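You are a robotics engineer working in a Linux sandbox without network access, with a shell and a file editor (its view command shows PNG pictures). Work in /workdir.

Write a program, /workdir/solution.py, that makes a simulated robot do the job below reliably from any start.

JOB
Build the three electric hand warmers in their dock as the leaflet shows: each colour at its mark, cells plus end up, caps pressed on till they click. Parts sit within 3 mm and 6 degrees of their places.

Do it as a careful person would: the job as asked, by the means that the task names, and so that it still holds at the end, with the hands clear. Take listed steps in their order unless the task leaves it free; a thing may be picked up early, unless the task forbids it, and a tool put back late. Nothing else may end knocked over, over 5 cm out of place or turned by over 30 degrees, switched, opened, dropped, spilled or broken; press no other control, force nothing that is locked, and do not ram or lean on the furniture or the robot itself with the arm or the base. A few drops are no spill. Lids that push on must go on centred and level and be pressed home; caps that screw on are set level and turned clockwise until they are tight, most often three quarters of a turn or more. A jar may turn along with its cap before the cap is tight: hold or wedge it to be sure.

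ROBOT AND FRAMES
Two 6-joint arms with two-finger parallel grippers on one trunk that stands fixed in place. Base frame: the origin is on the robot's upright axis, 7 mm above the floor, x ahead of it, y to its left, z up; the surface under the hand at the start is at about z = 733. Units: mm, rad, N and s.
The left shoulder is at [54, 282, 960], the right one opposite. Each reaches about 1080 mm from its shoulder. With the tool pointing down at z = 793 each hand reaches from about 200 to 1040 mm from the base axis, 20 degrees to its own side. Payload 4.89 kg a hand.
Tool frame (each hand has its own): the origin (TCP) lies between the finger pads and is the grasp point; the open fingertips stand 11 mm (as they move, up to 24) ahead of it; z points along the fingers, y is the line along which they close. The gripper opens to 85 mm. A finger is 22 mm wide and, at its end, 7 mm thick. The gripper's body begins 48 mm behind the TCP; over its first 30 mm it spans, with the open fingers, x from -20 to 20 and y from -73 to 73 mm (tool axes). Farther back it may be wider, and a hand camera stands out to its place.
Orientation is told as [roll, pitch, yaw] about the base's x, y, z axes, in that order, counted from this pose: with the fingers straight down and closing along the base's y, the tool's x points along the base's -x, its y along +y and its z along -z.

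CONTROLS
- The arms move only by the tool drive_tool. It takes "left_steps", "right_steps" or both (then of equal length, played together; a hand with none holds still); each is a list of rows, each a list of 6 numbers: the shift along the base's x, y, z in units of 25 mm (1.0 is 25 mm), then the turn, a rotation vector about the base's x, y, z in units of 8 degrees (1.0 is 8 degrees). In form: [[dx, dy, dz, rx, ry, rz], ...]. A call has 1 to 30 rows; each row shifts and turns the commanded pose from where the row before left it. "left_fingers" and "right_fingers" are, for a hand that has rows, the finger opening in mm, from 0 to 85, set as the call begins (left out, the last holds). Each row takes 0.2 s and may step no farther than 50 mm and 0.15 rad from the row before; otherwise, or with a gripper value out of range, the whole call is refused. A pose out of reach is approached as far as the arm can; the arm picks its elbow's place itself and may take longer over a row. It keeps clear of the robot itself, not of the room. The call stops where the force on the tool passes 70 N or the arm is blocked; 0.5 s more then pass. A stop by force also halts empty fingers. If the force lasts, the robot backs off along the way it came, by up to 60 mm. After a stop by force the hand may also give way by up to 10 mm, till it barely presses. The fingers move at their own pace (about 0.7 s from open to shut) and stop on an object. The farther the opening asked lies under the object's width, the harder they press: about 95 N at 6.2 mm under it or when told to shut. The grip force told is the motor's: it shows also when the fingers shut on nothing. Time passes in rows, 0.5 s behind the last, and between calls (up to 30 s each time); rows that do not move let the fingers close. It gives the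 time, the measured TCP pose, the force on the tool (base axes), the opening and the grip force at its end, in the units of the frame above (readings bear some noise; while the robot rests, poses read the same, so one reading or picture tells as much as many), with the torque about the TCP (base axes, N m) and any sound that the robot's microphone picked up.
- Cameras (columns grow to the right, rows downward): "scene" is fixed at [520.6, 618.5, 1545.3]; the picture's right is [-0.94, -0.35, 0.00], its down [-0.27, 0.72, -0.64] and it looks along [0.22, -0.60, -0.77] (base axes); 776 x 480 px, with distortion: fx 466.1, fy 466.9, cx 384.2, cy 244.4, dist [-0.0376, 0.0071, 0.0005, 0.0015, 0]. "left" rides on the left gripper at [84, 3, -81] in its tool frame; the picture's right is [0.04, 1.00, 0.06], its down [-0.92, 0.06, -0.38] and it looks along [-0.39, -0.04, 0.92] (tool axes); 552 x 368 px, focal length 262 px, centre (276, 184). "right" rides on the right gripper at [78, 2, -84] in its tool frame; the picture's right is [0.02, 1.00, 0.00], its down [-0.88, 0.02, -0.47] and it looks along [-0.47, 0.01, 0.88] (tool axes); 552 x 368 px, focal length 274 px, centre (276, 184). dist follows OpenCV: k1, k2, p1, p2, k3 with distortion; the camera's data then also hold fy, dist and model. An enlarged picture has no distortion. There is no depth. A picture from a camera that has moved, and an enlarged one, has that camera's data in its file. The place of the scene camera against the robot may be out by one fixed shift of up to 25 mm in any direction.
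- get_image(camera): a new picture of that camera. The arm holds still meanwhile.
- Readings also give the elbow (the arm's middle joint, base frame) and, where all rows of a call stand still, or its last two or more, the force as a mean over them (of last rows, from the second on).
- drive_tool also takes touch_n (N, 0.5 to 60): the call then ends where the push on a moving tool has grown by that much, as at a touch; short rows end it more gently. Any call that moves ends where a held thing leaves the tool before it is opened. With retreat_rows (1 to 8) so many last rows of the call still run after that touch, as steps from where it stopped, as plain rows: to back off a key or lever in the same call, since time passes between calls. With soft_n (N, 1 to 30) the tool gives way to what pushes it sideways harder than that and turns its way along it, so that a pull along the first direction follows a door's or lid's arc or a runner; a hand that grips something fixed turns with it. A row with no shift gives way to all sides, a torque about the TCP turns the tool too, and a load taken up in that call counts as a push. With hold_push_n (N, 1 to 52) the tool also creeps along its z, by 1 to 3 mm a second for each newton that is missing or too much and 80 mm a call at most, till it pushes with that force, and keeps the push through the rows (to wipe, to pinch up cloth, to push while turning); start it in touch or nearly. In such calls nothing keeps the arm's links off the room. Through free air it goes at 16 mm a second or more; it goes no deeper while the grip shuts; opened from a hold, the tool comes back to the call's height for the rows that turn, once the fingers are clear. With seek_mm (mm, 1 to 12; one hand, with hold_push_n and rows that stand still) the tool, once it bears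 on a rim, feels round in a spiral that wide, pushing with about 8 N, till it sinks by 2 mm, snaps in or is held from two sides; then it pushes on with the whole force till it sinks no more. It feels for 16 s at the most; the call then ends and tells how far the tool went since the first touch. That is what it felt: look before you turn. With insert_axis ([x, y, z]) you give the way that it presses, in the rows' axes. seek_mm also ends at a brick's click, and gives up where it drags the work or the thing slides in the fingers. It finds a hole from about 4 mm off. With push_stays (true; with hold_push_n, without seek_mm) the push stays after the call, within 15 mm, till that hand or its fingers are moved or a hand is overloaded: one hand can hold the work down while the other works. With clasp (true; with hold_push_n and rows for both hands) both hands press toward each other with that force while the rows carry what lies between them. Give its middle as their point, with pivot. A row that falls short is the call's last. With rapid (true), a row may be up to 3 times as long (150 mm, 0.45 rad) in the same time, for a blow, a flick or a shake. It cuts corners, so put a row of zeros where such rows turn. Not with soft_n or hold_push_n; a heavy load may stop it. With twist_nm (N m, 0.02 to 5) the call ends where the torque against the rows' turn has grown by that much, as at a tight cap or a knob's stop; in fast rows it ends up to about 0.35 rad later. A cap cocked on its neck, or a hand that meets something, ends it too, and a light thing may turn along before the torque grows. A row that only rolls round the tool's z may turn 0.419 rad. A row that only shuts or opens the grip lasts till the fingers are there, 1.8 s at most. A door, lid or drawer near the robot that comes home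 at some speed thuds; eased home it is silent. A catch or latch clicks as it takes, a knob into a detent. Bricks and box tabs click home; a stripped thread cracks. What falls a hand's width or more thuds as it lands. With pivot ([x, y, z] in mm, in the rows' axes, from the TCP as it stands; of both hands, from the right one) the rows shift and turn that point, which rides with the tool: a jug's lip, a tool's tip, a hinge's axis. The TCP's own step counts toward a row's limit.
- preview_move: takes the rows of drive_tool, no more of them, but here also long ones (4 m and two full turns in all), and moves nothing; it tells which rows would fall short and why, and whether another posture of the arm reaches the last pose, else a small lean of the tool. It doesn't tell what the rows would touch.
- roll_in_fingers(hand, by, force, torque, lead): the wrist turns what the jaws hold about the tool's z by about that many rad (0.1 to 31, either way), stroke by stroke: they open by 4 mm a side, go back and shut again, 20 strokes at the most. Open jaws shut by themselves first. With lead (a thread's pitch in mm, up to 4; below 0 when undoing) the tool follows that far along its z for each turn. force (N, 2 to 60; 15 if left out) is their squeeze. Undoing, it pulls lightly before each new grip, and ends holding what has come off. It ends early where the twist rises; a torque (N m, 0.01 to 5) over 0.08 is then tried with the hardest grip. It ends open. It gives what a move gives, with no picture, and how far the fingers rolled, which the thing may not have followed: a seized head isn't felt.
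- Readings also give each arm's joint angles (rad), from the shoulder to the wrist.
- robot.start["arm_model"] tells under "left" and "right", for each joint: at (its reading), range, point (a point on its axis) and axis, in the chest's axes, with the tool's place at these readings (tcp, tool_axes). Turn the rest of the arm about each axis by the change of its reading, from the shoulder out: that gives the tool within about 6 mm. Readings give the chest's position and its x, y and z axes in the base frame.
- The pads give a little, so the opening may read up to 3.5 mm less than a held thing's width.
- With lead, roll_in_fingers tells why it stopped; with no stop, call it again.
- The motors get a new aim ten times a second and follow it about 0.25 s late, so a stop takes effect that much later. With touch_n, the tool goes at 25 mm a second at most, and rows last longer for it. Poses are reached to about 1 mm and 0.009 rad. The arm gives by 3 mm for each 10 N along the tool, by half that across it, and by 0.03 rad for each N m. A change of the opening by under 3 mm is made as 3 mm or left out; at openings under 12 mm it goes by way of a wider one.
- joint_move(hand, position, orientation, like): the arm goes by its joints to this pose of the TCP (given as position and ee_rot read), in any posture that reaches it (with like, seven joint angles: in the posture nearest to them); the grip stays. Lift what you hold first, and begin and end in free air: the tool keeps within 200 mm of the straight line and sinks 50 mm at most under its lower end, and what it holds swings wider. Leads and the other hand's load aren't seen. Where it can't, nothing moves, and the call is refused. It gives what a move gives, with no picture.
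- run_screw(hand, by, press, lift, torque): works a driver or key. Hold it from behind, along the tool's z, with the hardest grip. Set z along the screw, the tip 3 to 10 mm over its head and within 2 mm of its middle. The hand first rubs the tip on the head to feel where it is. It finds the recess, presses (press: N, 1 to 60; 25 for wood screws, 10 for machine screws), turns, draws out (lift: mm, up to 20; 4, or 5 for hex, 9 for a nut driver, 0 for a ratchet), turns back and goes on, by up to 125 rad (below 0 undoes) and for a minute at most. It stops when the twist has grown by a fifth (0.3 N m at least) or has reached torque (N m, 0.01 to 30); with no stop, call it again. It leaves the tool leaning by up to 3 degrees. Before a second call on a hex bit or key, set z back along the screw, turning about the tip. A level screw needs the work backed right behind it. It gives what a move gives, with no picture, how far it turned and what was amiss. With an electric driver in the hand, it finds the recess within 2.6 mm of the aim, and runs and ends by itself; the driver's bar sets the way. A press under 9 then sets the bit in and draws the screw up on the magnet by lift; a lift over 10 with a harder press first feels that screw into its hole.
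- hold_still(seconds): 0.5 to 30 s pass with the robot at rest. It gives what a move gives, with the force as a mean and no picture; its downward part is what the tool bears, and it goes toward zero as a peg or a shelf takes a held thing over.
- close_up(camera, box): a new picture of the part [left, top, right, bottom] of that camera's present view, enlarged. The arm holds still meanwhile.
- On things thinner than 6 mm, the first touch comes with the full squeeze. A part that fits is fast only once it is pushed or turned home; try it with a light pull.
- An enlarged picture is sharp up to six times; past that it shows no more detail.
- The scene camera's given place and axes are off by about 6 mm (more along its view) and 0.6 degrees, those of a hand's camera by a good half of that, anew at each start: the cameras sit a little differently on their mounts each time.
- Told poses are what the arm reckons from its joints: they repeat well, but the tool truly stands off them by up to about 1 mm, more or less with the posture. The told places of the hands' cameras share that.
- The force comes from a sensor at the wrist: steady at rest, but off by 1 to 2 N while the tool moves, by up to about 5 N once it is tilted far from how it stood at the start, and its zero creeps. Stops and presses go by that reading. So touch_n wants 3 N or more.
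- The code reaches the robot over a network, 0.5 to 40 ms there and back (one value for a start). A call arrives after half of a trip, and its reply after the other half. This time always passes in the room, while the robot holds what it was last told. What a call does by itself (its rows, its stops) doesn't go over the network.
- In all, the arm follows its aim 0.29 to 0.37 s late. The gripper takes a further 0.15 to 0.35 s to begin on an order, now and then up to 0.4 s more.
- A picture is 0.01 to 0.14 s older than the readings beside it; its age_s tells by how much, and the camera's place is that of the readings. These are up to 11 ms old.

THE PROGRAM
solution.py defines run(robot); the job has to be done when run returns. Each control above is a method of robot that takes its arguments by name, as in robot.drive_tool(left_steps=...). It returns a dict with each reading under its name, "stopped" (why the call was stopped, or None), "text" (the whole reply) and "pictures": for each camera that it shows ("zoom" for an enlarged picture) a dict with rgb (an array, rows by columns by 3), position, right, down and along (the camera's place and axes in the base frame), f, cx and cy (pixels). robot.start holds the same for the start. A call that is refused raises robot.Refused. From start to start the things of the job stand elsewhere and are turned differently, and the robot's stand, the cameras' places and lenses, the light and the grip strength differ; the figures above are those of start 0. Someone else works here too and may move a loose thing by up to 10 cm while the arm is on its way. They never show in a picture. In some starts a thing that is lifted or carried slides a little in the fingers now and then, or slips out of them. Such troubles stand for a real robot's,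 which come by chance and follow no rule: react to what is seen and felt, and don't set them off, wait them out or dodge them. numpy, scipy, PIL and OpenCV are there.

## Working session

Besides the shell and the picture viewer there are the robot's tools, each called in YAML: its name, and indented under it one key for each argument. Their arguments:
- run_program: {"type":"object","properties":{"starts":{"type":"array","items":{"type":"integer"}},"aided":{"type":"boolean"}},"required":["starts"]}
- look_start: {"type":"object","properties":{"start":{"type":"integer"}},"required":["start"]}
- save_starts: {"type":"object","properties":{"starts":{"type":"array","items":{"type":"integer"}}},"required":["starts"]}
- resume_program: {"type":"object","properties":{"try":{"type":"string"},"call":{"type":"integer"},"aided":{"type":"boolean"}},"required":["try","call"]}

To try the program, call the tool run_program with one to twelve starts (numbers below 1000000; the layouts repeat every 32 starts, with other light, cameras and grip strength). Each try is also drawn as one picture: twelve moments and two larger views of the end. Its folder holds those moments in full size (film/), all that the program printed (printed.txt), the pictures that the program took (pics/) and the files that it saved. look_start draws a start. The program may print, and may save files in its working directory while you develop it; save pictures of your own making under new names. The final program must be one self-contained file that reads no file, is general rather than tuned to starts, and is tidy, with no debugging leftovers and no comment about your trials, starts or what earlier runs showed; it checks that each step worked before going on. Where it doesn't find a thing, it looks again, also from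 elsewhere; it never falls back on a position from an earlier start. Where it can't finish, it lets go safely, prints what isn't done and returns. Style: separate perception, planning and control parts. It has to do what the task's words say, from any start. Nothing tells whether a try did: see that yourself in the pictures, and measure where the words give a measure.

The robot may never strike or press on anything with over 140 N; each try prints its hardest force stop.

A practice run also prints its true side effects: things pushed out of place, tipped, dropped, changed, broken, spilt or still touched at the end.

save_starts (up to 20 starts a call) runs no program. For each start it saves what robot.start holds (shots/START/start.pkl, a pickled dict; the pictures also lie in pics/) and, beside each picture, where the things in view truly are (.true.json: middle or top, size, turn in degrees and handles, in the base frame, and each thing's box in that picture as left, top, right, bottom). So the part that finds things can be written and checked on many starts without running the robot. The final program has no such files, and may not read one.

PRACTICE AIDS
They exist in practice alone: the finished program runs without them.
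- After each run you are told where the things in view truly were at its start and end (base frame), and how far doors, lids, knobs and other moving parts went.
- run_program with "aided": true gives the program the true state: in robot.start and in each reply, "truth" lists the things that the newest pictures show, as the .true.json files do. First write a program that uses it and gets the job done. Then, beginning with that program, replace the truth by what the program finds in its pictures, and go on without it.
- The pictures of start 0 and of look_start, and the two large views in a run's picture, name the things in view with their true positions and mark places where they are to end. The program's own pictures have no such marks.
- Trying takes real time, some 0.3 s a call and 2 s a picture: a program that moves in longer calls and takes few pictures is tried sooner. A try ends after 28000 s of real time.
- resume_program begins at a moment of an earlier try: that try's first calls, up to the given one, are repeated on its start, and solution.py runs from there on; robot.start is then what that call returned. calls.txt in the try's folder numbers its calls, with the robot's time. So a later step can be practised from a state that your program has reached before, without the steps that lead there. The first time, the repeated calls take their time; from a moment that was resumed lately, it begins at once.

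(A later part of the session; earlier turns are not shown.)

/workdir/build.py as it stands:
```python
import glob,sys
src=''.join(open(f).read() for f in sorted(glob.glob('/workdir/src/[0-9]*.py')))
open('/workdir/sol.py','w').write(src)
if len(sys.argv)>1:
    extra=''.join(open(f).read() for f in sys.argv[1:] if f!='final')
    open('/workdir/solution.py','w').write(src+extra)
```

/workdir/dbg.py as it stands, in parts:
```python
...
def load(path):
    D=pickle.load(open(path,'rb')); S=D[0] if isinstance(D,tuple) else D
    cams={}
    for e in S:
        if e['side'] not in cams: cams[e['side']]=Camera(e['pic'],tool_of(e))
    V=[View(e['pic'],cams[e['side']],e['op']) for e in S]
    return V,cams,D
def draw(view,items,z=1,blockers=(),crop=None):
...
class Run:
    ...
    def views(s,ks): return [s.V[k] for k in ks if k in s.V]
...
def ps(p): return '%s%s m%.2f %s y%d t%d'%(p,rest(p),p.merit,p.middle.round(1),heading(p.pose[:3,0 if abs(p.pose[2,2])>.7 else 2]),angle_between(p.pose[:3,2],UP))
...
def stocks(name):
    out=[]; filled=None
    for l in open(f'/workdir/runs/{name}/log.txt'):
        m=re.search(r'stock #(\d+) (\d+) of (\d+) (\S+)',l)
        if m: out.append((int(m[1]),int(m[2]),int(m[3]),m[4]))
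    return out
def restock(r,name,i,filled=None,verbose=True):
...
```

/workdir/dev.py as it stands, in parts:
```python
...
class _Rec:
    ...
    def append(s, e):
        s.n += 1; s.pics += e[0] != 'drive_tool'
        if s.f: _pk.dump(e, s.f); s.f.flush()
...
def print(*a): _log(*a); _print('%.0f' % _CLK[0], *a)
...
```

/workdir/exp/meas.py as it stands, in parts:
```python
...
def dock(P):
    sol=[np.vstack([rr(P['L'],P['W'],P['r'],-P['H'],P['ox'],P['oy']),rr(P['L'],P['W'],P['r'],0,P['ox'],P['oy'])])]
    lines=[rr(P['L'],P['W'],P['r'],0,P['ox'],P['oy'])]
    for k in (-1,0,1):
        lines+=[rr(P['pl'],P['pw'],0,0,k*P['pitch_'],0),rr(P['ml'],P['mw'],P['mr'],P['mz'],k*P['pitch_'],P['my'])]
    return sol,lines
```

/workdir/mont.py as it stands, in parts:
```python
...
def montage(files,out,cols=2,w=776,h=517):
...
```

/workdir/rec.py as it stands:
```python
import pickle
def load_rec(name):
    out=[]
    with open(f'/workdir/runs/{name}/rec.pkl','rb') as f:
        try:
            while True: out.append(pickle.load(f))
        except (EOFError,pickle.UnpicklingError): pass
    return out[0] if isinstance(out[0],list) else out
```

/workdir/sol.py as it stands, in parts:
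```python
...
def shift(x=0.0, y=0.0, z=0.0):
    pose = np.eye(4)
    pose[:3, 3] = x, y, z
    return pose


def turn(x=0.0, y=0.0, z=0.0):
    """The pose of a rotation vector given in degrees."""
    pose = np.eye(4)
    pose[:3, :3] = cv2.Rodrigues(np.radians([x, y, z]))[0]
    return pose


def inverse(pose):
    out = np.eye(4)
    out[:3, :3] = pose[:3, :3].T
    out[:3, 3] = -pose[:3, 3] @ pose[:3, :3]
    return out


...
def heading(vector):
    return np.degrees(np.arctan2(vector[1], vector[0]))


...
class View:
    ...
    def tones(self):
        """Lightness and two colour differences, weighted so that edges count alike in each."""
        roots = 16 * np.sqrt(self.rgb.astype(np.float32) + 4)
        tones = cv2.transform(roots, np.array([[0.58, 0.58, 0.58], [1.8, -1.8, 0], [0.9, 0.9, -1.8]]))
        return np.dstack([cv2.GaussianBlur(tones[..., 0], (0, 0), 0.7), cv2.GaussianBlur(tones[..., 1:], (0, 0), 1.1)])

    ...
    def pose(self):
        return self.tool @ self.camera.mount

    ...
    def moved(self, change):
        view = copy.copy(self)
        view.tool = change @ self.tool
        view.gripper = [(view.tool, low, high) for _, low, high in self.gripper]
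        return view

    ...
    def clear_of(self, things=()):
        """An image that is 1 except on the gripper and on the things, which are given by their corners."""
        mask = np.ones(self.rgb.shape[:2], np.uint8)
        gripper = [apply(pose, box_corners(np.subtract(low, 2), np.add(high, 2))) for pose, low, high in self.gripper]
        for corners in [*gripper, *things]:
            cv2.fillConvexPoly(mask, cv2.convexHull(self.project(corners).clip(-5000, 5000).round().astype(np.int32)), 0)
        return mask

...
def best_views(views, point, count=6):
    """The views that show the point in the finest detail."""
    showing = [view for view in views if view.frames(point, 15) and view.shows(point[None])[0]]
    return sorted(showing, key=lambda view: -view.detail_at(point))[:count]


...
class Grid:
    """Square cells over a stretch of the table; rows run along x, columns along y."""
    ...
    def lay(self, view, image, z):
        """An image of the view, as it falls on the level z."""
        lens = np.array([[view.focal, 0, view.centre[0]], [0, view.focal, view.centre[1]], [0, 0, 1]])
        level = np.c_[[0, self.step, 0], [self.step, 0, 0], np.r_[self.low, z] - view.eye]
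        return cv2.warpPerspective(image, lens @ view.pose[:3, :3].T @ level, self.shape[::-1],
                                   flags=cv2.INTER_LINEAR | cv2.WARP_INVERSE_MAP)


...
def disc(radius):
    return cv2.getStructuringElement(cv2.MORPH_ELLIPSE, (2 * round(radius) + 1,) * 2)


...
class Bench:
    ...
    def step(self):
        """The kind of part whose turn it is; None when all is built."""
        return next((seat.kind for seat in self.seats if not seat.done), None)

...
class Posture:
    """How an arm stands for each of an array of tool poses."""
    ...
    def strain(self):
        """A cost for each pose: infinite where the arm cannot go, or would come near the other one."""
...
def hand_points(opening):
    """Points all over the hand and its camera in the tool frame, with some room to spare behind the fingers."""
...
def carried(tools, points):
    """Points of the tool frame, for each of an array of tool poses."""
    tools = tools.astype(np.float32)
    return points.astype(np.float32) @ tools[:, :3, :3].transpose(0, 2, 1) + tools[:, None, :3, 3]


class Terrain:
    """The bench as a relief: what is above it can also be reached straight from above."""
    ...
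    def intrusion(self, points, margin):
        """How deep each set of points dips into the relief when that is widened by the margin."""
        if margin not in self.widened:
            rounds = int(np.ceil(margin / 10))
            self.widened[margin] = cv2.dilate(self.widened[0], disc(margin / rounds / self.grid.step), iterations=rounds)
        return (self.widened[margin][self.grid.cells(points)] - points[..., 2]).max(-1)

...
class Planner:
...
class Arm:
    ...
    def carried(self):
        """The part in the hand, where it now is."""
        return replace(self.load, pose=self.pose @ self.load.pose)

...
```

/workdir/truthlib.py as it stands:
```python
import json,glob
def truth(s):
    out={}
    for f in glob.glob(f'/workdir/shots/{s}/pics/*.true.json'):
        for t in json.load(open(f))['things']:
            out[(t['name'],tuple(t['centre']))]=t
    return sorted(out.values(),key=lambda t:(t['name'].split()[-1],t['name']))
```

```bash
cd /workdir && cat > tmp/t40.py <<'E'
from dbg import *
import gc
ims=[]
for name in ('019_start40','019_start48','019_start46'):
    r=Run(name); b=restock(r,name,len(stocks(name))-1,verbose=False)
    kind=b.step(); part=[p for p in b.loose if p.kind==kind][0]
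    print(name,ps(part),b.table,b.scale,b.dock[:3,3],heading(b.dock[:3,0]))
    vs=best_views(r.ov,part.middle,2)+best_views(r.all,part.middle,1)
    ims+= [draw(v,[(part.shape,part.pose)],2,crop=(part.middle,70)) for v in vs]
    pickle.dump((b,{k:a.camera for k,a in r.arms.items()}),open(f'tmp/b_{name}.pkl','wb'))
    del r; gc.collect()
cv2.imwrite('tmp/m.png',montage([cv2.resize(i,(510,340)) for i in ims],3))
E
cat mont.py; ./py tmp/t40.py
```

```text
import sys,cv2,numpy as np
def montage(files,out,cols=2,w=776,h=517):
    ims=[]
    for f in files:
        a=cv2.imread(f) if isinstance(f,str) else f
        s=min(w/a.shape[1],h/a.shape[0]); a=cv2.resize(a,None,fx=s,fy=s,interpolation=cv2.INTER_CUBIC if s>1 else cv2.INTER_AREA)
        b=np.zeros((h,w,3),np.uint8); b[:a.shape[0],:a.shape[1]]=a[:h,:w]
        if isinstance(f,str): cv2.putText(b,f.split('/')[-1][:-4],(3,14),0,0.5,(0,255,255),1)
        ims.append(b)
    while len(ims)%cols: ims.append(np.zeros((h,w,3),np.uint8))
    cv2.imwrite(out,np.vstack([np.hstack(ims[i:i+cols]) for i in range(0,len(ims),cols)]))
if __name__=='__main__':
    cols=int(sys.argv[2]); w=int(sys.argv[3])
    montage(sys.argv[4:],sys.argv[1],cols,w,w*2//3)
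019_start40 cellB m0.86 [ 983.6 -106.3  748.9] y-71 t89 739.5676505480478 0.9829591030456108 [839.67  30.81 763.16] -46.29306794219952
019_start48 cellB m0.81 [ 854.9 -239.5  746.1] y-46 t89 730.2984958424776 0.9421564931400291 [857.53 -24.4  752.91] -117.47333931378544
019_start46 teal coreB m0.93 [1079.7  219.9  747.1] y-7 t92 733.0030351847166 0.9720998231033398 [866.96 -43.34 756.33] -142.19267292082603Traceback (most recent call last):
  File "/workdir/tmp/t40.py", line 12, in <module>
    cv2.imwrite('tmp/m.png',montage([cv2.resize(i,(510,340)) for i in ims],3))
                            ~~~~~~~^^^^^^^^^^^^^^^^^^^^^^^^^^^^^^^^^^^^^^^^^^
  File "/workdir/mont.py", line 11, in montage
    cv2.imwrite(out,np.vstack([np.hstack(ims[i:i+cols]) for i in range(0,len(ims),cols)]))
    ~~~~~~~~~~~^^^^^^^^^^^^^^^^^^^^^^^^^^^^^^^^^^^^^^^^^^^^^^^^^^^^^^^^^^^^^^^^^^^^^^^^^^^
cv2.error: OpenCV(4.12.0) :-1: error: (-5:Bad argument) in function 'imwrite'
> Overload resolution failed:
>  - Expected 'filename' to be a str or path-like object
>  - Expected 'filename' to be a str or path-like object
```

```bash
cd /workdir && ./lg 019_start46 440 620 200 | head -60; ./lg 019_start47 360 395 200
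```

```text
 440.8 reg 0.90 [ 0.3 -0.2 0.2] [ 0.2 0.1 0.1 -0.1 -0. 0. ]
 440.8 reg 0.85 [-0.1 -1.1 0.2] [ 1.2 0.4 -0.8 0.1 -0.1 -0.2]
 440.8 fit #371 core 2 m0.78 d [ 0.2 -0.1 -1.1] [0. 0. 0.1]
 440.8 fit #371 core 2 m0.78 d [ 0.2 -0.2 -1.1] [0.1 0.1 0.1]
 448.6 reg 0.97 [ 0.1 -0.2 0.2] [-0. -0.2 -0.1 -0.2 0. -0. ]
 448.6 reg 0.86 [ 0.5 -0.6 0.2] [ 0.8 2.2 -0. 0.2 -0.1 -0.2]
 448.6 fit #378 core 2 m0.80 d [-0.1 0.2 0.7] [0.3 0.2 0.1]
 448.6 fit #378 core 2 m0.80 d [-0.1 0.2 -6.3] [0.4 0.2 0.1]
 448.6 SEAT [ 0. -0. 0.7]
 448.6 MOVE #378 None cpu 1.7
 448.6 DRAG #378 ('teal coreB m0.89 [1063. 178.7 746.7] y81 t92', array([14.3, 42.7, 0. ]), 'left', 'tilt 36') cpu 0.3
 457.8 #381 l [1056.6 179.7 784.6] F [-0.2 2. 3.5] op 0.0 72.5 ["row 10 touch
 466.1 MOVE #386 ('teal coreB m0.92 [1077.6 220.3 747.2] y81 t92', 'left', 'cost 30.2 w 44.3 tilt 134', array([607. , 52. , 747.6])) cpu 1.8
 470.4 fit #388 core 1 m0.95 d [ 0.2 -0.3 0. ] [0.1 0.3 0.1]
 476.4 Setback: the fingers did not get the teal core.
 550.4 resting_candidates 84 cpu 9.5
 597.4 stock #502 16 of 16 101000000000000000 
 597.4 MOVE #502 ('teal coreB m0.91 [1078.1 220.6 746.8] y81 t92', 'left', 'cost 35.2 w 44.3 tilt 134', array([607. , 52. , 747.6])) cpu 1.7
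 607.3 fit #504 core 1 m0.95 d [-0.2 -0.2 0.4] [ 0.2 0.4 -0.1]
 613.2 Setback: the fingers did not get the teal core.
 360.8 stock #315 15 of 15 111000000000000000 
 360.8 MOVE #315 ('pink shellU m0.83 [912.1 57.5 761.4] y91 t0', 'right', 'cost 5.5 w 48.3 tilt 24', 'shell of the pink warmer') cpu 0.4
 372.1 fit #317 shell 1 m1.00 d [-0.7 1.3 1.3] [-0. -0.1 0.1]
 380.1 reg 0.69 [ 1.4 1.1 -1. ] [-0.6 2.1 1.5 0.6 0.5 0.1]
 380.1 reg 0.71 [-0.9 1.6 0.4] [ 1.4 -0.9 -1.6 -0. -0.1 -0. ]
 380.1 fit #323 shell 2 m0.79 d [-1. -0.1 -0.8] [-0.3 -0.6 0.1]
 380.1 fit #323 shell 2 m0.80 d [-1.2 -0. -0.7] [-0.3 -0.5 0.1]
 391.8 reg 0.61 [ 0.3 1.1 -0.6] [ 0.2 -0.5 -0. -0.2 0.3 0.1]
 391.8 reg 0.71 [-0.7 1.3 0.2] [ 1.5 -0.8 -1.2 -0. -0.1 -0.1]
 391.8 fit #330 shell 2 m0.53 d [ 0.6 -0.2 0.5] [0.1 0.7 0.1]
 391.8 fit #330 shell 2 m0.54 d [ 0.7 -0.4 -2.8] [1.2 4.9 0.4]
 391.8 fit #330 shell 2 m0.31 d [ 0.3 -0.1 -3.7] [-0.5 -2.8 -0.1]
 391.8 Setback: the shell of the pink warmer is not in its place.
```

```bash
cd /workdir && sed -i "s|^cv2.imwrite.*|montage(ims,'tmp/m.png',3,510,340)|" tmp/t40.py && ./py tmp/t40.py && cat > tmp/t41.py <<'E'
from rec import load_rec
R=load_rec('019_start46')
for k in range(386,396):
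    n,a,r=R[k]
    print(k,n,{x:y for x,y in a.items() if 'steps' not in x},r.get('left_position'),r.get('left_ee_rot'),r.get('left_opening'),r.get('left_finger_force'),r.get('left_contact_force'))
E
./py tmp/t41.py
```

```text
019_start40 cellB m0.86 [ 983.6 -106.3  748.9] y-71 t89 739.5676505480478 0.9829591030456108 [839.67  30.81 763.16] -46.29306794219952
019_start48 cellB m0.81 [ 854.9 -239.5  746.1] y-46 t89 730.2984958424776 0.9421564931400291 [857.53 -24.4  752.91] -117.47333931378544
019_start46 teal coreB m0.93 [1079.7  219.9  747.1] y-7 t92 733.0030351847166 0.9720998231033398 [866.96 -43.34 756.33] -142.19267292082603
386 close_up {'camera': 'left', 'box': [209, 99, 342, 188]} None None None None None
387 drive_tool {'left_fingers': 50.8366407683637} [1064.6, 222.3, 809.7] [-0.001, -0.731, -0.143] 51.1 0.0 [-0.5, 2.0, 2.2]
388 close_up {'camera': 'left', 'box': [147, 33, 429, 221]} None None None None None
389 drive_tool {} [1064.6, 222.4, 791.4] [-0.001, -0.731, -0.143] 51.1 0.1 [-0.4, 1.6, 1.9]
390 drive_tool {'touch_n': 6} [1064.4, 222.3, 766.0] [-0.001, -0.731, -0.143] 51.1 0.0 [-0.9, 2.0, 2.3]
391 drive_tool {'left_fingers': 39.3366407683637} [1064.3, 222.3, 766.2] [-0.003, -0.731, -0.143] 50.0 72.4 [-0.6, 1.6, 2.7]
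392 drive_tool {'left_fingers': 56.5} [1064.3, 222.3, 766.2] [-0.003, -0.731, -0.143] 57.2 0.0 [-0.9, 1.5, 2.4]
393 drive_tool {} [1064.5, 222.2, 836.4] [-0.003, -0.731, -0.143] 57.2 0.1 [-0.3, 1.9, 1.6]
394 drive_tool {'left_fingers': 85.0} [471.4, 480.3, 1079.5] [0.0, -0.696, -0.871] 85.2 0.0 [0.3, 0.8, 0.8]
395 get_image {'camera': 'left'} None None None None None
```

View /workdir/tmp/m.png

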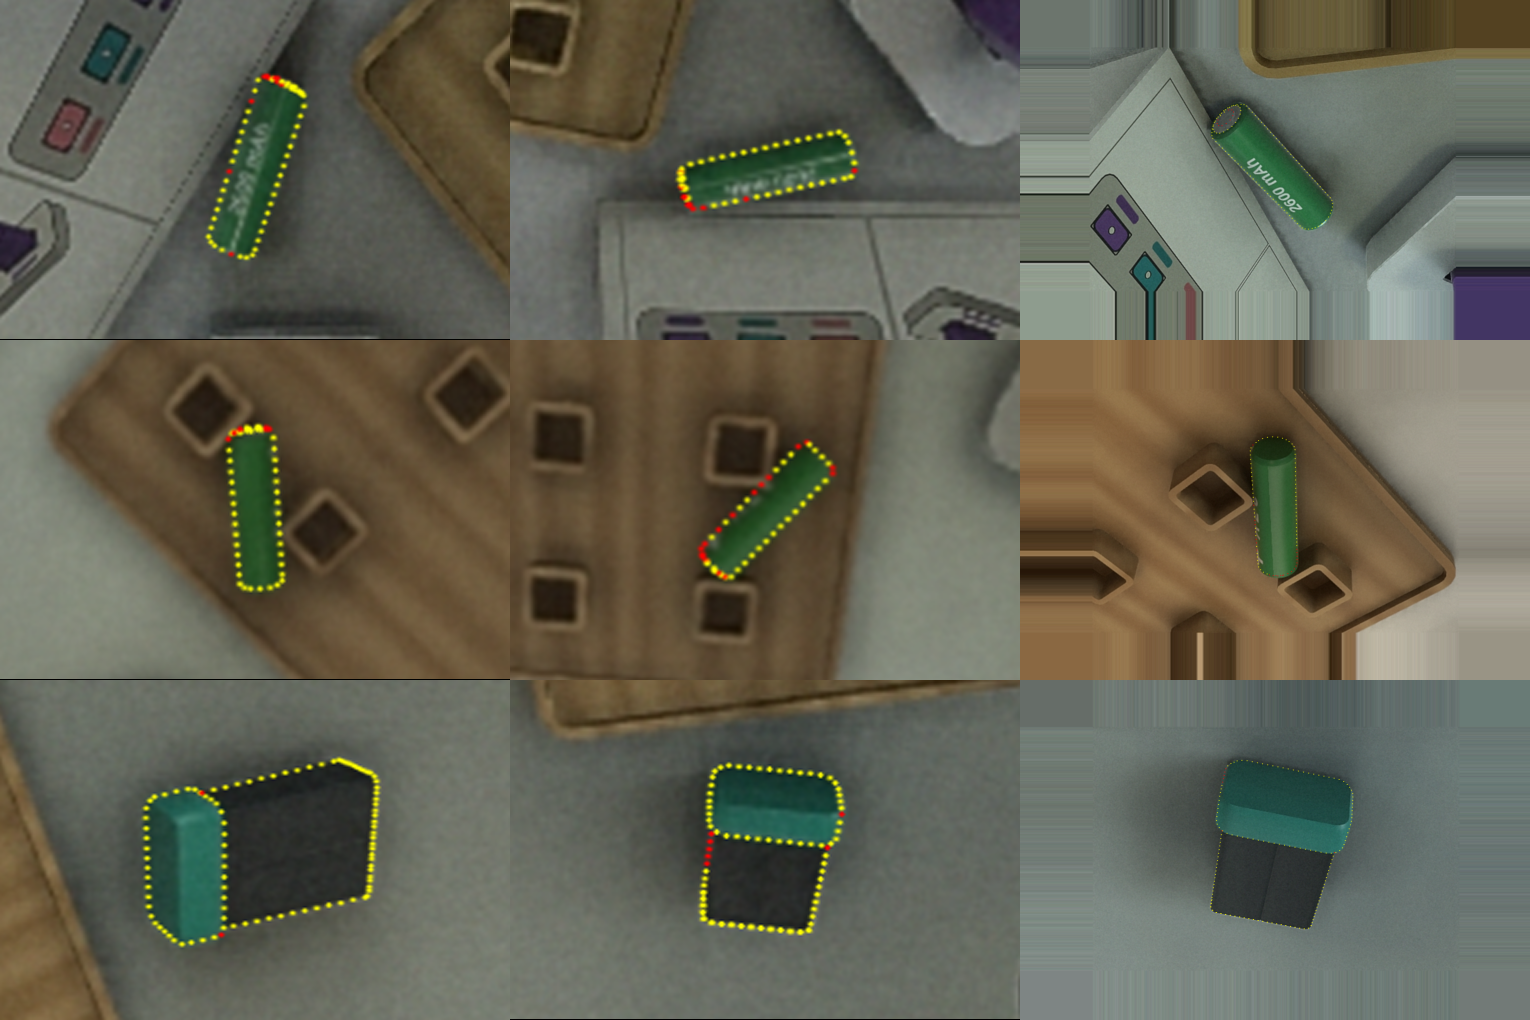

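```bash
cd /workdir && cat > tmp/t42.py <<'E'
from dbg import *
import json,glob
for f in sorted(glob.glob('shots/*/pics/*scene*.true.json'))[:8]:
    for t in json.load(open(f)) if isinstance(json.load(open(f)),list) else json.load(open(f)).get('things',[]):
        if 'leaf' in t['name'] or 'instr' in t['name']: print(f,t)
for name in ('019_start40','019_start48'):
    b,cams=pickle.load(open(f'tmp/b_{name}.pkl','rb')); pl=Planner(b,cams)
    part=[p for p in b.loose if p.kind=='cell'][0]; T=Terrain(b,but=part); g=pl.grasps['cell']
    print(name,[o[:4].round() for o in b.obstacles[:1]])
    for gap in (6.5,3,0):
      for w in np.unique(g.widths):
        tools=(part.pose@g.tools[g.widths==w]).reshape(-1,4,4)
        ok=(np.isfinite(Posture('right',tools).strain())|np.isfinite(Posture('left',tools).strain()))&(np.abs(tools[:,2,1])<.5); tools=tools[ok]
        pts=carried(tools,hand_points(round(w+gap))); d=T.intrusion(pts,0); k=np.argsort(d)[:3]
        print(gap,w.round(),len(tools),d[k],[(inverse(part.pose)@tools[i])[:3,3].round() for i in k],[Posture('right',tools[i:i+1]).lean.round() for i in k])
E
./py tmp/t42.py; ls shots | head -30
```

```text
019_start40 [array([[1084.,  270.,  800.],
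       [ 916.,  209.,  800.],
       [1060., -187.,  800.],
       [1227., -126.,  800.]])]
6.5 18.0 164 [80.93 80.93 84.48] [array([ 11., -19.,  48.]), array([ 11., -19.,  48.]), array([  9., -16.,  48.])] [array([27.]), array([27.]), array([27.])]
6.5 63.0 6 [157.91 158.24 158.58] [array([12., -5., 31.]), array([ 9., -9., 31.]), array([  5., -12.,  31.])] [array([42.]), array([42.]), array([42.])]
3 18.0 164 [75.24 75.24 84.82] [array([ 11., -19.,  48.]), array([ 11., -19.,  48.]), array([  9., -16.,  48.])] [array([27.]), array([27.]), array([27.])]
3 63.0 6 [158.55 158.89 159.42] [array([12., -5., 31.]), array([ 9., -9., 31.]), array([11., -8., 31.])] [array([42.]), array([42.]), array([27.])]
0 18.0 164 [75.7  75.7  85.17] [array([ 11., -19.,  48.]), array([ 11., -19.,  48.]), array([  9., -16.,  48.])] [array([27.]), array([27.]), array([27.])]
0 63.0 6 [157.61 157.84 159.15] [array([11., -8., 31.]), array([  6., -11.,  31.]), array([12., -5., 31.])] [array([27.]), array([27.]), array([42.])]
019_start48 [array([[1244.,  103.,  790.],
       [1035.,  131.,  790.],
       [ 979., -294.,  790.],
       [1187., -322.,  790.]])]
6.5 17.0 463 [1.71 1.71 2.76] [array([ 11., -19.,  55.]), array([ 11., -19.,  55.]), array([ -5., -20.,   1.])] [array([25.]), array([25.]), array([30.])]
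6.5 60.0 30 [9.04 9.04 9.26] [array([  7., -11.,  30.]), array([  7., -11.,  30.]), array([  2., -14.,  30.])] [array([25.]), array([25.]), array([25.])]
3 17.0 463 [2.26 2.26 2.39] [array([ -5., -20.,   1.]), array([ -5., -20.,   1.]), array([ -0., -21.,  45.])] [array([30.]), array([30.]), array([22.])]
3 60.0 30 [10.02 10.02 10.23] [array([  7., -11.,  30.]), array([  7., -11.,  30.]), array([  2., -14.,  30.])] [array([25.]), array([25.]), array([25.])]
0 17.0 463 [2.14 2.14 2.19] [array([ 10., -18.,  46.]), array([ 10., -18.,  46.]), array([ -5., -20.,   1.])] [array([33.]), array([33.]), array([30.])]
0 60.0 30 [10.67 10.67 10.88] [array([  7., -11.,  30.]), array([  7., -11.,  30.]), array([  2., -14.,  30.])] [array([25.]), array([25.]), array([25.])]
0
1
10
11
2
3
4
5
6
7
8
9
```

```bash
cd /workdir && cat truthlib.py | head -20; ls shots/0 shots/0/pics; ./py -c "
import json,glob
for f in glob.glob('shots/0/pics/*.true.json'):
    d=json.load(open(f)); print(f,[t['name'] for t in (d if isinstance(d,list) else d['things'])])
" 2>&1 | cut -c1-500; cat tmp/t35.py; cat > tmp/t43.py <<'E'
from dbg import *
ims=[]
for name in ('019_start40','019_start48','019_start46'):
    b,cams=pickle.load(open(f'tmp/b_{name}.pkl','rb')); T=Terrain(b)
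    h=T.widened[0]-b.table
    ims.append(cv2.applyColorMap((np.sqrt(h.clip(0,260)/260)*255).astype(np.uint8)[::-1,::-1],cv2.COLORMAP_TURBO))
    ims.append(cv2.imread(sorted(__import__('glob').glob(f'runs/{name}/pics/*scene*.png'))[0]))
montage(ims,'tmp/m.png',2,776,430)
E
./py tmp/t43.py
```

```text
import json,glob
def truth(s):
    out={}
    for f in glob.glob(f'/workdir/shots/{s}/pics/*.true.json'):
        for t in json.load(open(f))['things']:
            out[(t['name'],tuple(t['centre']))]=t
    return sorted(out.values(),key=lambda t:(t['name'].split()[-1],t['name']))
shots/0:
pics
start.pkl

shots/0/pics:
000_left.json
000_left.png
000_left.true.json
000_right.json
000_right.png
000_right.true.json
000_scene.json
000_scene.png
000_scene.true.json
shots/0/pics/000_scene.true.json ['pink heater core', 'pink metal shell', 'rechargeable cell', 'rechargeable cell', 'contact bridge', 'teal heater core', 'teal metal shell', 'rechargeable cell', 'rechargeable cell', 'contact bridge', 'purple heater core', 'purple metal shell', 'rechargeable cell', 'rechargeable cell', 'contact bridge', 'pink warmer cap']
shots/0/pics/000_right.true.json ['pink heater core', 'pink metal shell', 'rechargeable cell', 'rechargeable cell', 'contact bridge', 'teal heater core', 'teal metal shell', 'rechargeable cell', 'rechargeable cell', 'contact bridge', 'purple heater core', 'purple metal shell', 'rechargeable cell', 'rechargeable cell', 'contact bridge', 'pink warmer cap']
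shots/0/pics/000_left.true.json ['pink heater core', 'pink metal shell', 'rechargeable cell', 'rechargeable cell', 'contact bridge', 'teal heater core', 'teal metal shell', 'rechargeable cell', 'rechargeable cell', 'contact bridge', 'purple heater core', 'purple metal shell', 'rechargeable cell', 'rechargeable cell', 'contact bridge', 'pink warmer cap']
from dbg import *
ims=[]
for st in sys.argv[1:]:
    b,V,sc=pickle.load(open(f'tmp/sv{st}.pkl','rb')); b.grid=Grid(*WORKSPACE,4); b.map_obstacles(V); g=b.grid
    L=np.array([g.lay(v,np.dstack([v.rgb*v.camera.gains/np.median(v.rgb)*140,v.clear_of()]).astype(np.float32),b.table+3) for v in V])
    L[L[...,3]<.99]=np.nan
    import warnings; warnings.simplefilter('ignore')
    im=np.ascontiguousarray(np.nan_to_num(np.nanmedian(L,0))[...,2::-1].clip(0,255).astype(np.uint8))
    cv2.drawContours(im,cv2.findContours(b.top.astype(np.uint8),0,1)[0],-1,(0,255,0),1)
    cv2.drawContours(im,cv2.findContours((b.relief(g,b.obstacles)>b.table+1).astype(np.uint8),0,1)[0],-1,(0,0,255),1)
    im=np.ascontiguousarray(im[::-1,::-1])
    for o in b.obstacles:
        if len(o)>4: c=g.cells(o.mean(0)); cv2.putText(im,'%d'%(o[0,2]-b.table),(int(g.shape[1]-c[1]-12),int(g.shape[0]-c[0]-12)),0,.4,(0,255,255),1)
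    cv2.putText(im,st,(3,15),0,.6,(255,255,0),2); ims.append(im)
montage(ims,'tmp/m.png',4,390,212)
```

View /workdir/tmp/m.png

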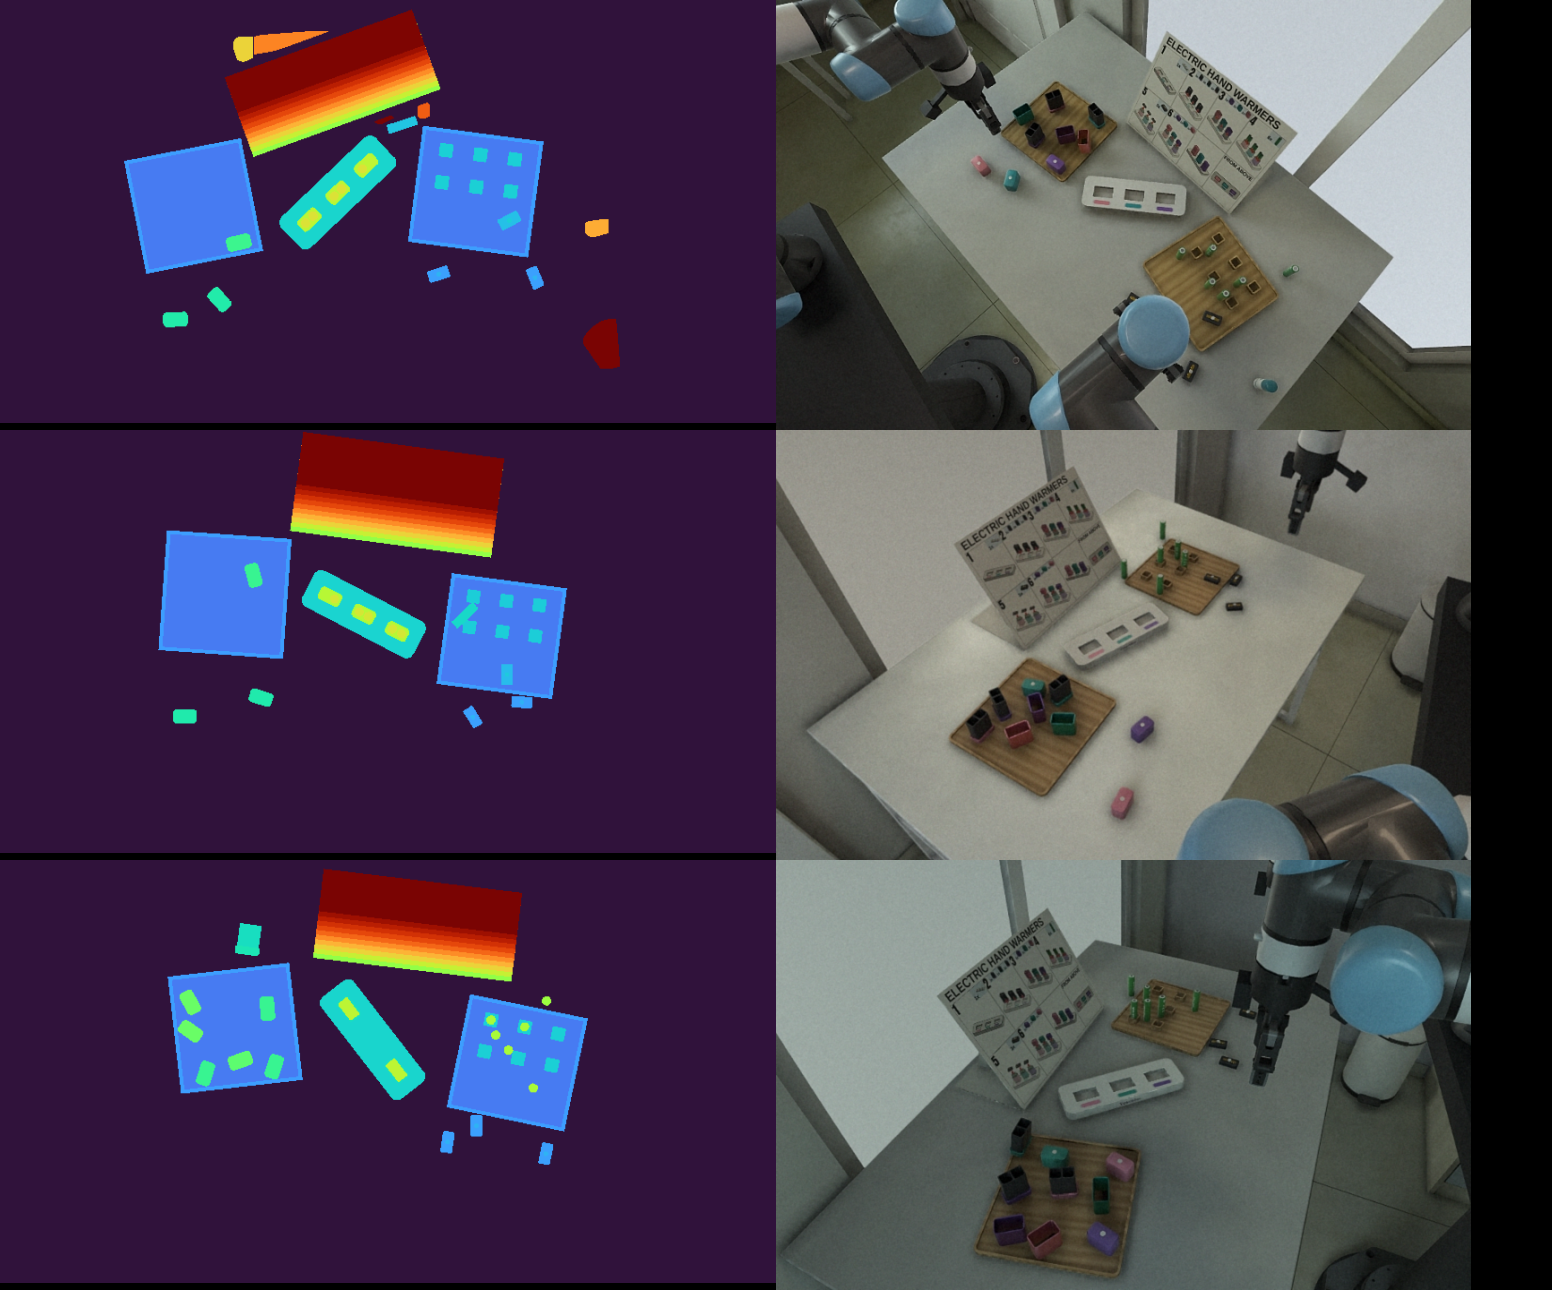

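```bash
cd /workdir && ls -la tmp/sv*.pkl | awk '{print $5,$9}' | tr '\n' ' '; cat tmp/t31.py; cat > tmp/t44.py <<'E'
from dbg import *
r=Run('019_start40'); V=r.views(r.surveys[0])
far=[v for k,v in r.V.items() if k<r.surveys[0][0]]
print(len(V),len(far))
vs=best_views(V,np.array([1040,50,830.]),4)+far[-2:]
pickle.dump((r.bench,V,far),open('tmp/l40.pkl','wb'))
print([ (V+far).index(v) for v in vs])
montage([v.rgb[...,::-1] for v in vs],'tmp/m.png',2,828,552)
E
./py tmp/t44.py
```

```text
16797294 tmp/sv1.pkl 18306358 tmp/sv10.pkl 17941179 tmp/sv12.pkl 18050728 tmp/sv13.pkl 18125403 tmp/sv14.pkl 18108279 tmp/sv15.pkl 18401937 tmp/sv16.pkl 18157627 tmp/sv17.pkl 18083219 tmp/sv18.pkl 18054926 tmp/sv19.pkl 16822711 tmp/sv2.pkl 17111074 tmp/sv3.pkl 16760250 tmp/sv4.pkl 18183252 tmp/sv5.pkl 18106683 tmp/sv6.pkl 18164725 tmp/sv7.pkl 18220570 tmp/sv8.pkl 16784500 tmp/sv9.pkl from dbg import *
for name in sys.argv[1:]:
    r=Run(name)
    for i,s in enumerate(stocks(name)):
        t=time.time(); b=restock(r,name,i,verbose=False); n=sum(not q.filled for q in b.seats)
        odd=[ps(p) for p in b.loose if p.merit<.64 or (p.merit<.8 and p.kind=='bridge')]
        if odd or len(b.loose)!=n or i==0: print(name,i,s[:3],len(b.loose),'of',n,'%.0fs'%(time.time()-t),odd,flush=True)
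    del r,b
32 0
[14, 29, 13, 28]
```

View /workdir/tmp/m.png

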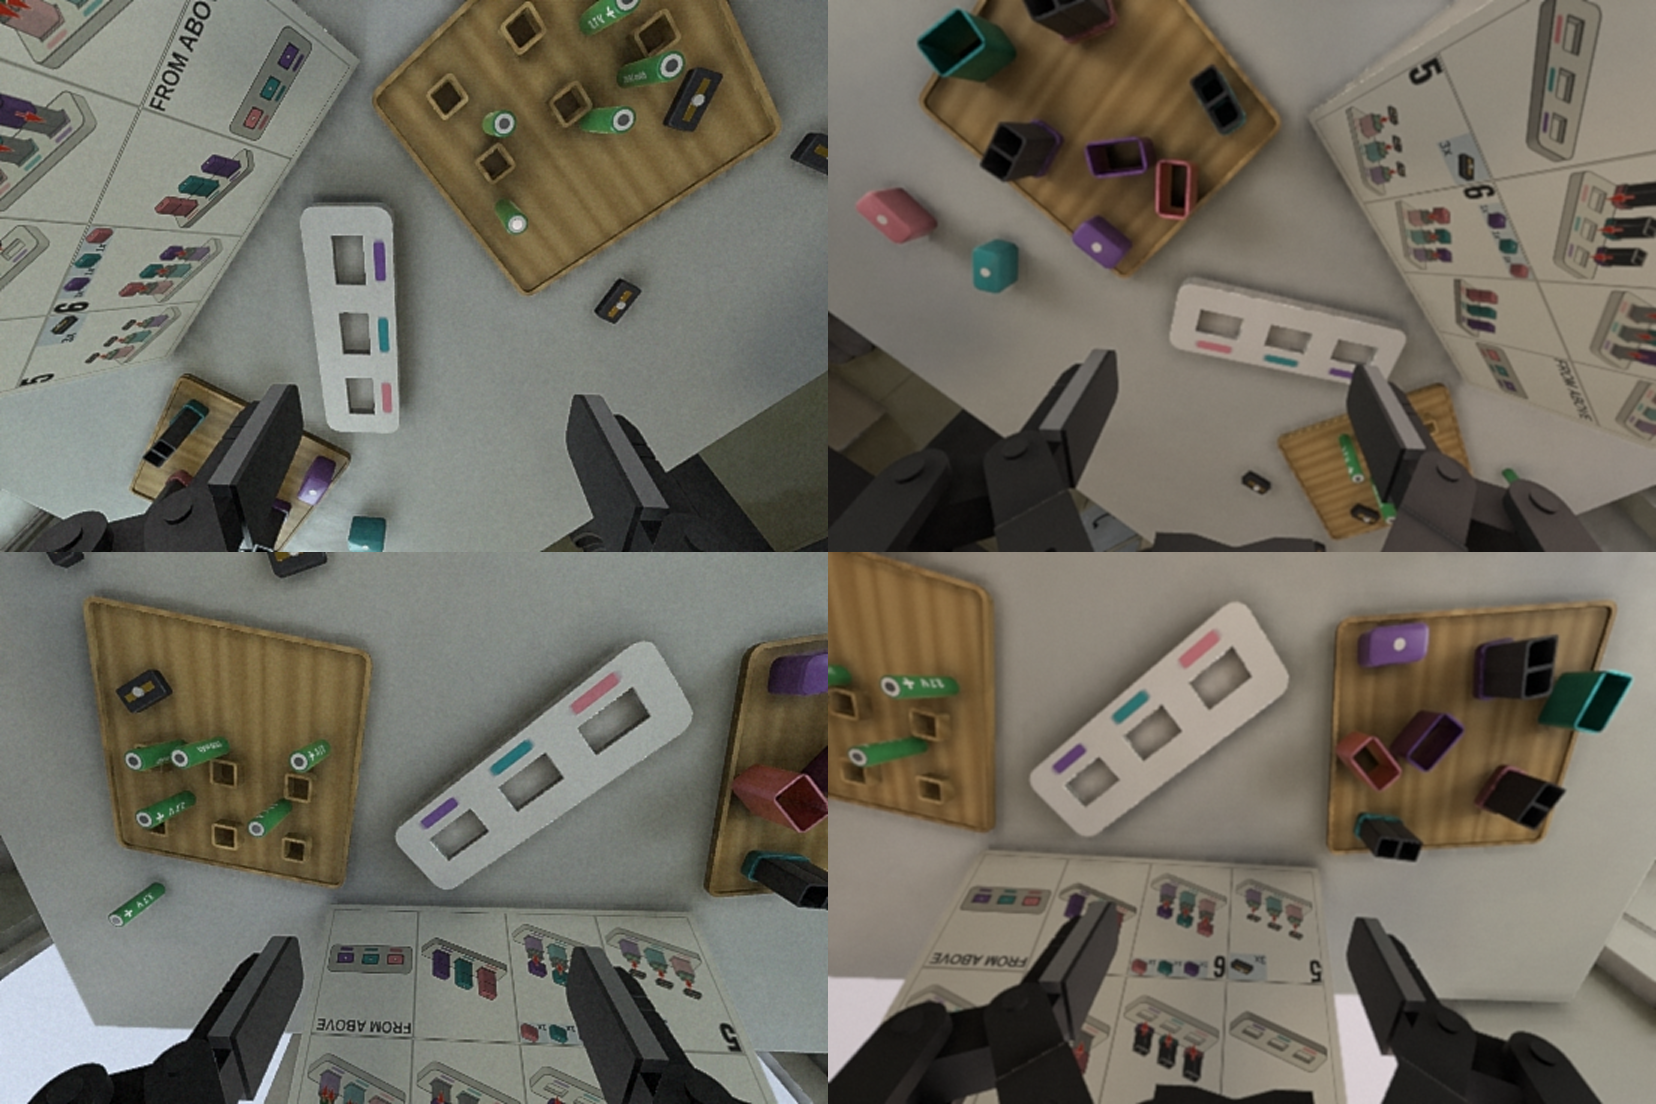

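```bash
cd /workdir && cat > tmp/t45.py <<'E'
from dbg import *
from scipy.optimize import minimize
def sweep(views,dock,table):
    grid=Grid((10,-260),(210,260),5)
    views=best_views(views,np.r_[dock[:2,3]+[210,0],table+50],8)
    prints=[]
    for v in views:
        l=v.tones[...,0]; prints.append((cv2.GaussianBlur(l,(0,0),2.5)-cv2.GaussianBlur(l,(0,0),9)).clip(-12,12)*cv2.erode(v.clear_of(),disc(8)))
    def frame(p): return shift(dock[0,3]+p[0],dock[1,3],table)@turn(z=p[1])@turn(y=-p[2])
    def dis(p):
        L=np.array([grid.lay(v.moved(inverse(frame(p))),im,0) for v,im in zip(views,prints)])
        return ((L**2).sum(0)-L.sum(0)**2).mean()
    c=sorted((dis(p),p) for p in itertools.product(range(60,300,10),range(-30,31,4),[55]))
    res=minimize(dis,c[0][1],method='Nelder-Mead',options=dict(xatol=.2,fatol=1,initial_simplex=c[0][1]+np.r_[[[0,0,0]],np.diag([5,2,3])]))
    return frame(res.x),res.x,res.fun,c[0],[x for x in c if abs(x[1][0]-c[0][1][0])>25][0],len(views)
ims=[]
for st in sys.argv[1:]:
    b,V,sc=pickle.load(open(f'tmp/sv{st}.pkl' if st!='40' else 'tmp/l40.pkl','rb')); t=time.time()
    F,p,f,c0,c1,n=sweep(V,b.dock,b.table); print(st,'s%.3f'%b.scale,F[:3,3],p,'%.0f'%f,'%.0f'%c0[0],c0[1],'%.0f'%c1[0],c1[1],n,'%.1fs'%(time.time()-t))
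    g=Grid((-20,-320),(330,320),1)
    L=np.array([g.lay(v.moved(inverse(F)),np.dstack([v.rgb*v.camera.gains/np.median(v.rgb)*140,v.clear_of()]).astype(np.float32),0) for v in V])
    L[L[...,3]<.99]=np.nan
    import warnings; warnings.simplefilter('ignore')
    im=np.ascontiguousarray(np.nan_to_num(np.nanmedian(L,0))[::-1,::-1,2::-1].clip(0,255).astype(np.uint8))
    cv2.putText(im,st,(3,15),0,.6,(255,255,0),2); ims.append(im)
montage(ims,'tmp/m.png',3,640,350)
E
./py tmp/t45.py 40 1 2 3 4 5 6 7 8
```

```text
40 s0.983 [974.06  30.81 739.57] [134.39   4.47  53.6 ] -1685 -1569 (140, 2, 55) -924 (110, 14, 55) 8 0.3s
1 s1.033 [999.06   5.4  745.41] [152.69   8.8   53.58] -1233 -1115 (160, 10, 55) -589 (130, -2, 55) 8 0.4s
2 s1.034 [1002.35   51.37  733.77] [145.36  13.54  53.5 ] -893 -854 (150, 14, 55) -572 (120, 26, 55) 8 0.4s
3 s1.034 [1041.17    9.13  741.56] [163.5   11.45  52.21] -859 -800 (170, 14, 55) -495 (130, -22, 55) 8 0.4s
4 s1.021 [1027.94   93.52  734.96] [173.23  13.28  51.04] -885 -844 (180, 14, 55) -513 (150, 22, 55) 8 0.4s
5 s0.951 [984.36  -4.94 742.64] [136.84   7.75  55.82] -1244 -1137 (140, 6, 55) -742 (110, 18, 55) 8 0.4s
6 s0.924 [984.14 -73.9  731.83] [142.18  -0.92  56.7 ] -1149 -1100 (140, -2, 55) -584 (110, 10, 55) 8 0.4s
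7 s0.923 [982.64 -83.07 748.28] [148.62  -4.06  56.95] -1239 -1124 (150, -6, 55) -616 (120, 6, 55) 8 0.4s
8 s0.983 [976.52  30.62 739.57] [138.21   4.16  54.89] -1259 -1184 (140, 6, 55) -633 (110, 18, 55) 8 0.4s
```

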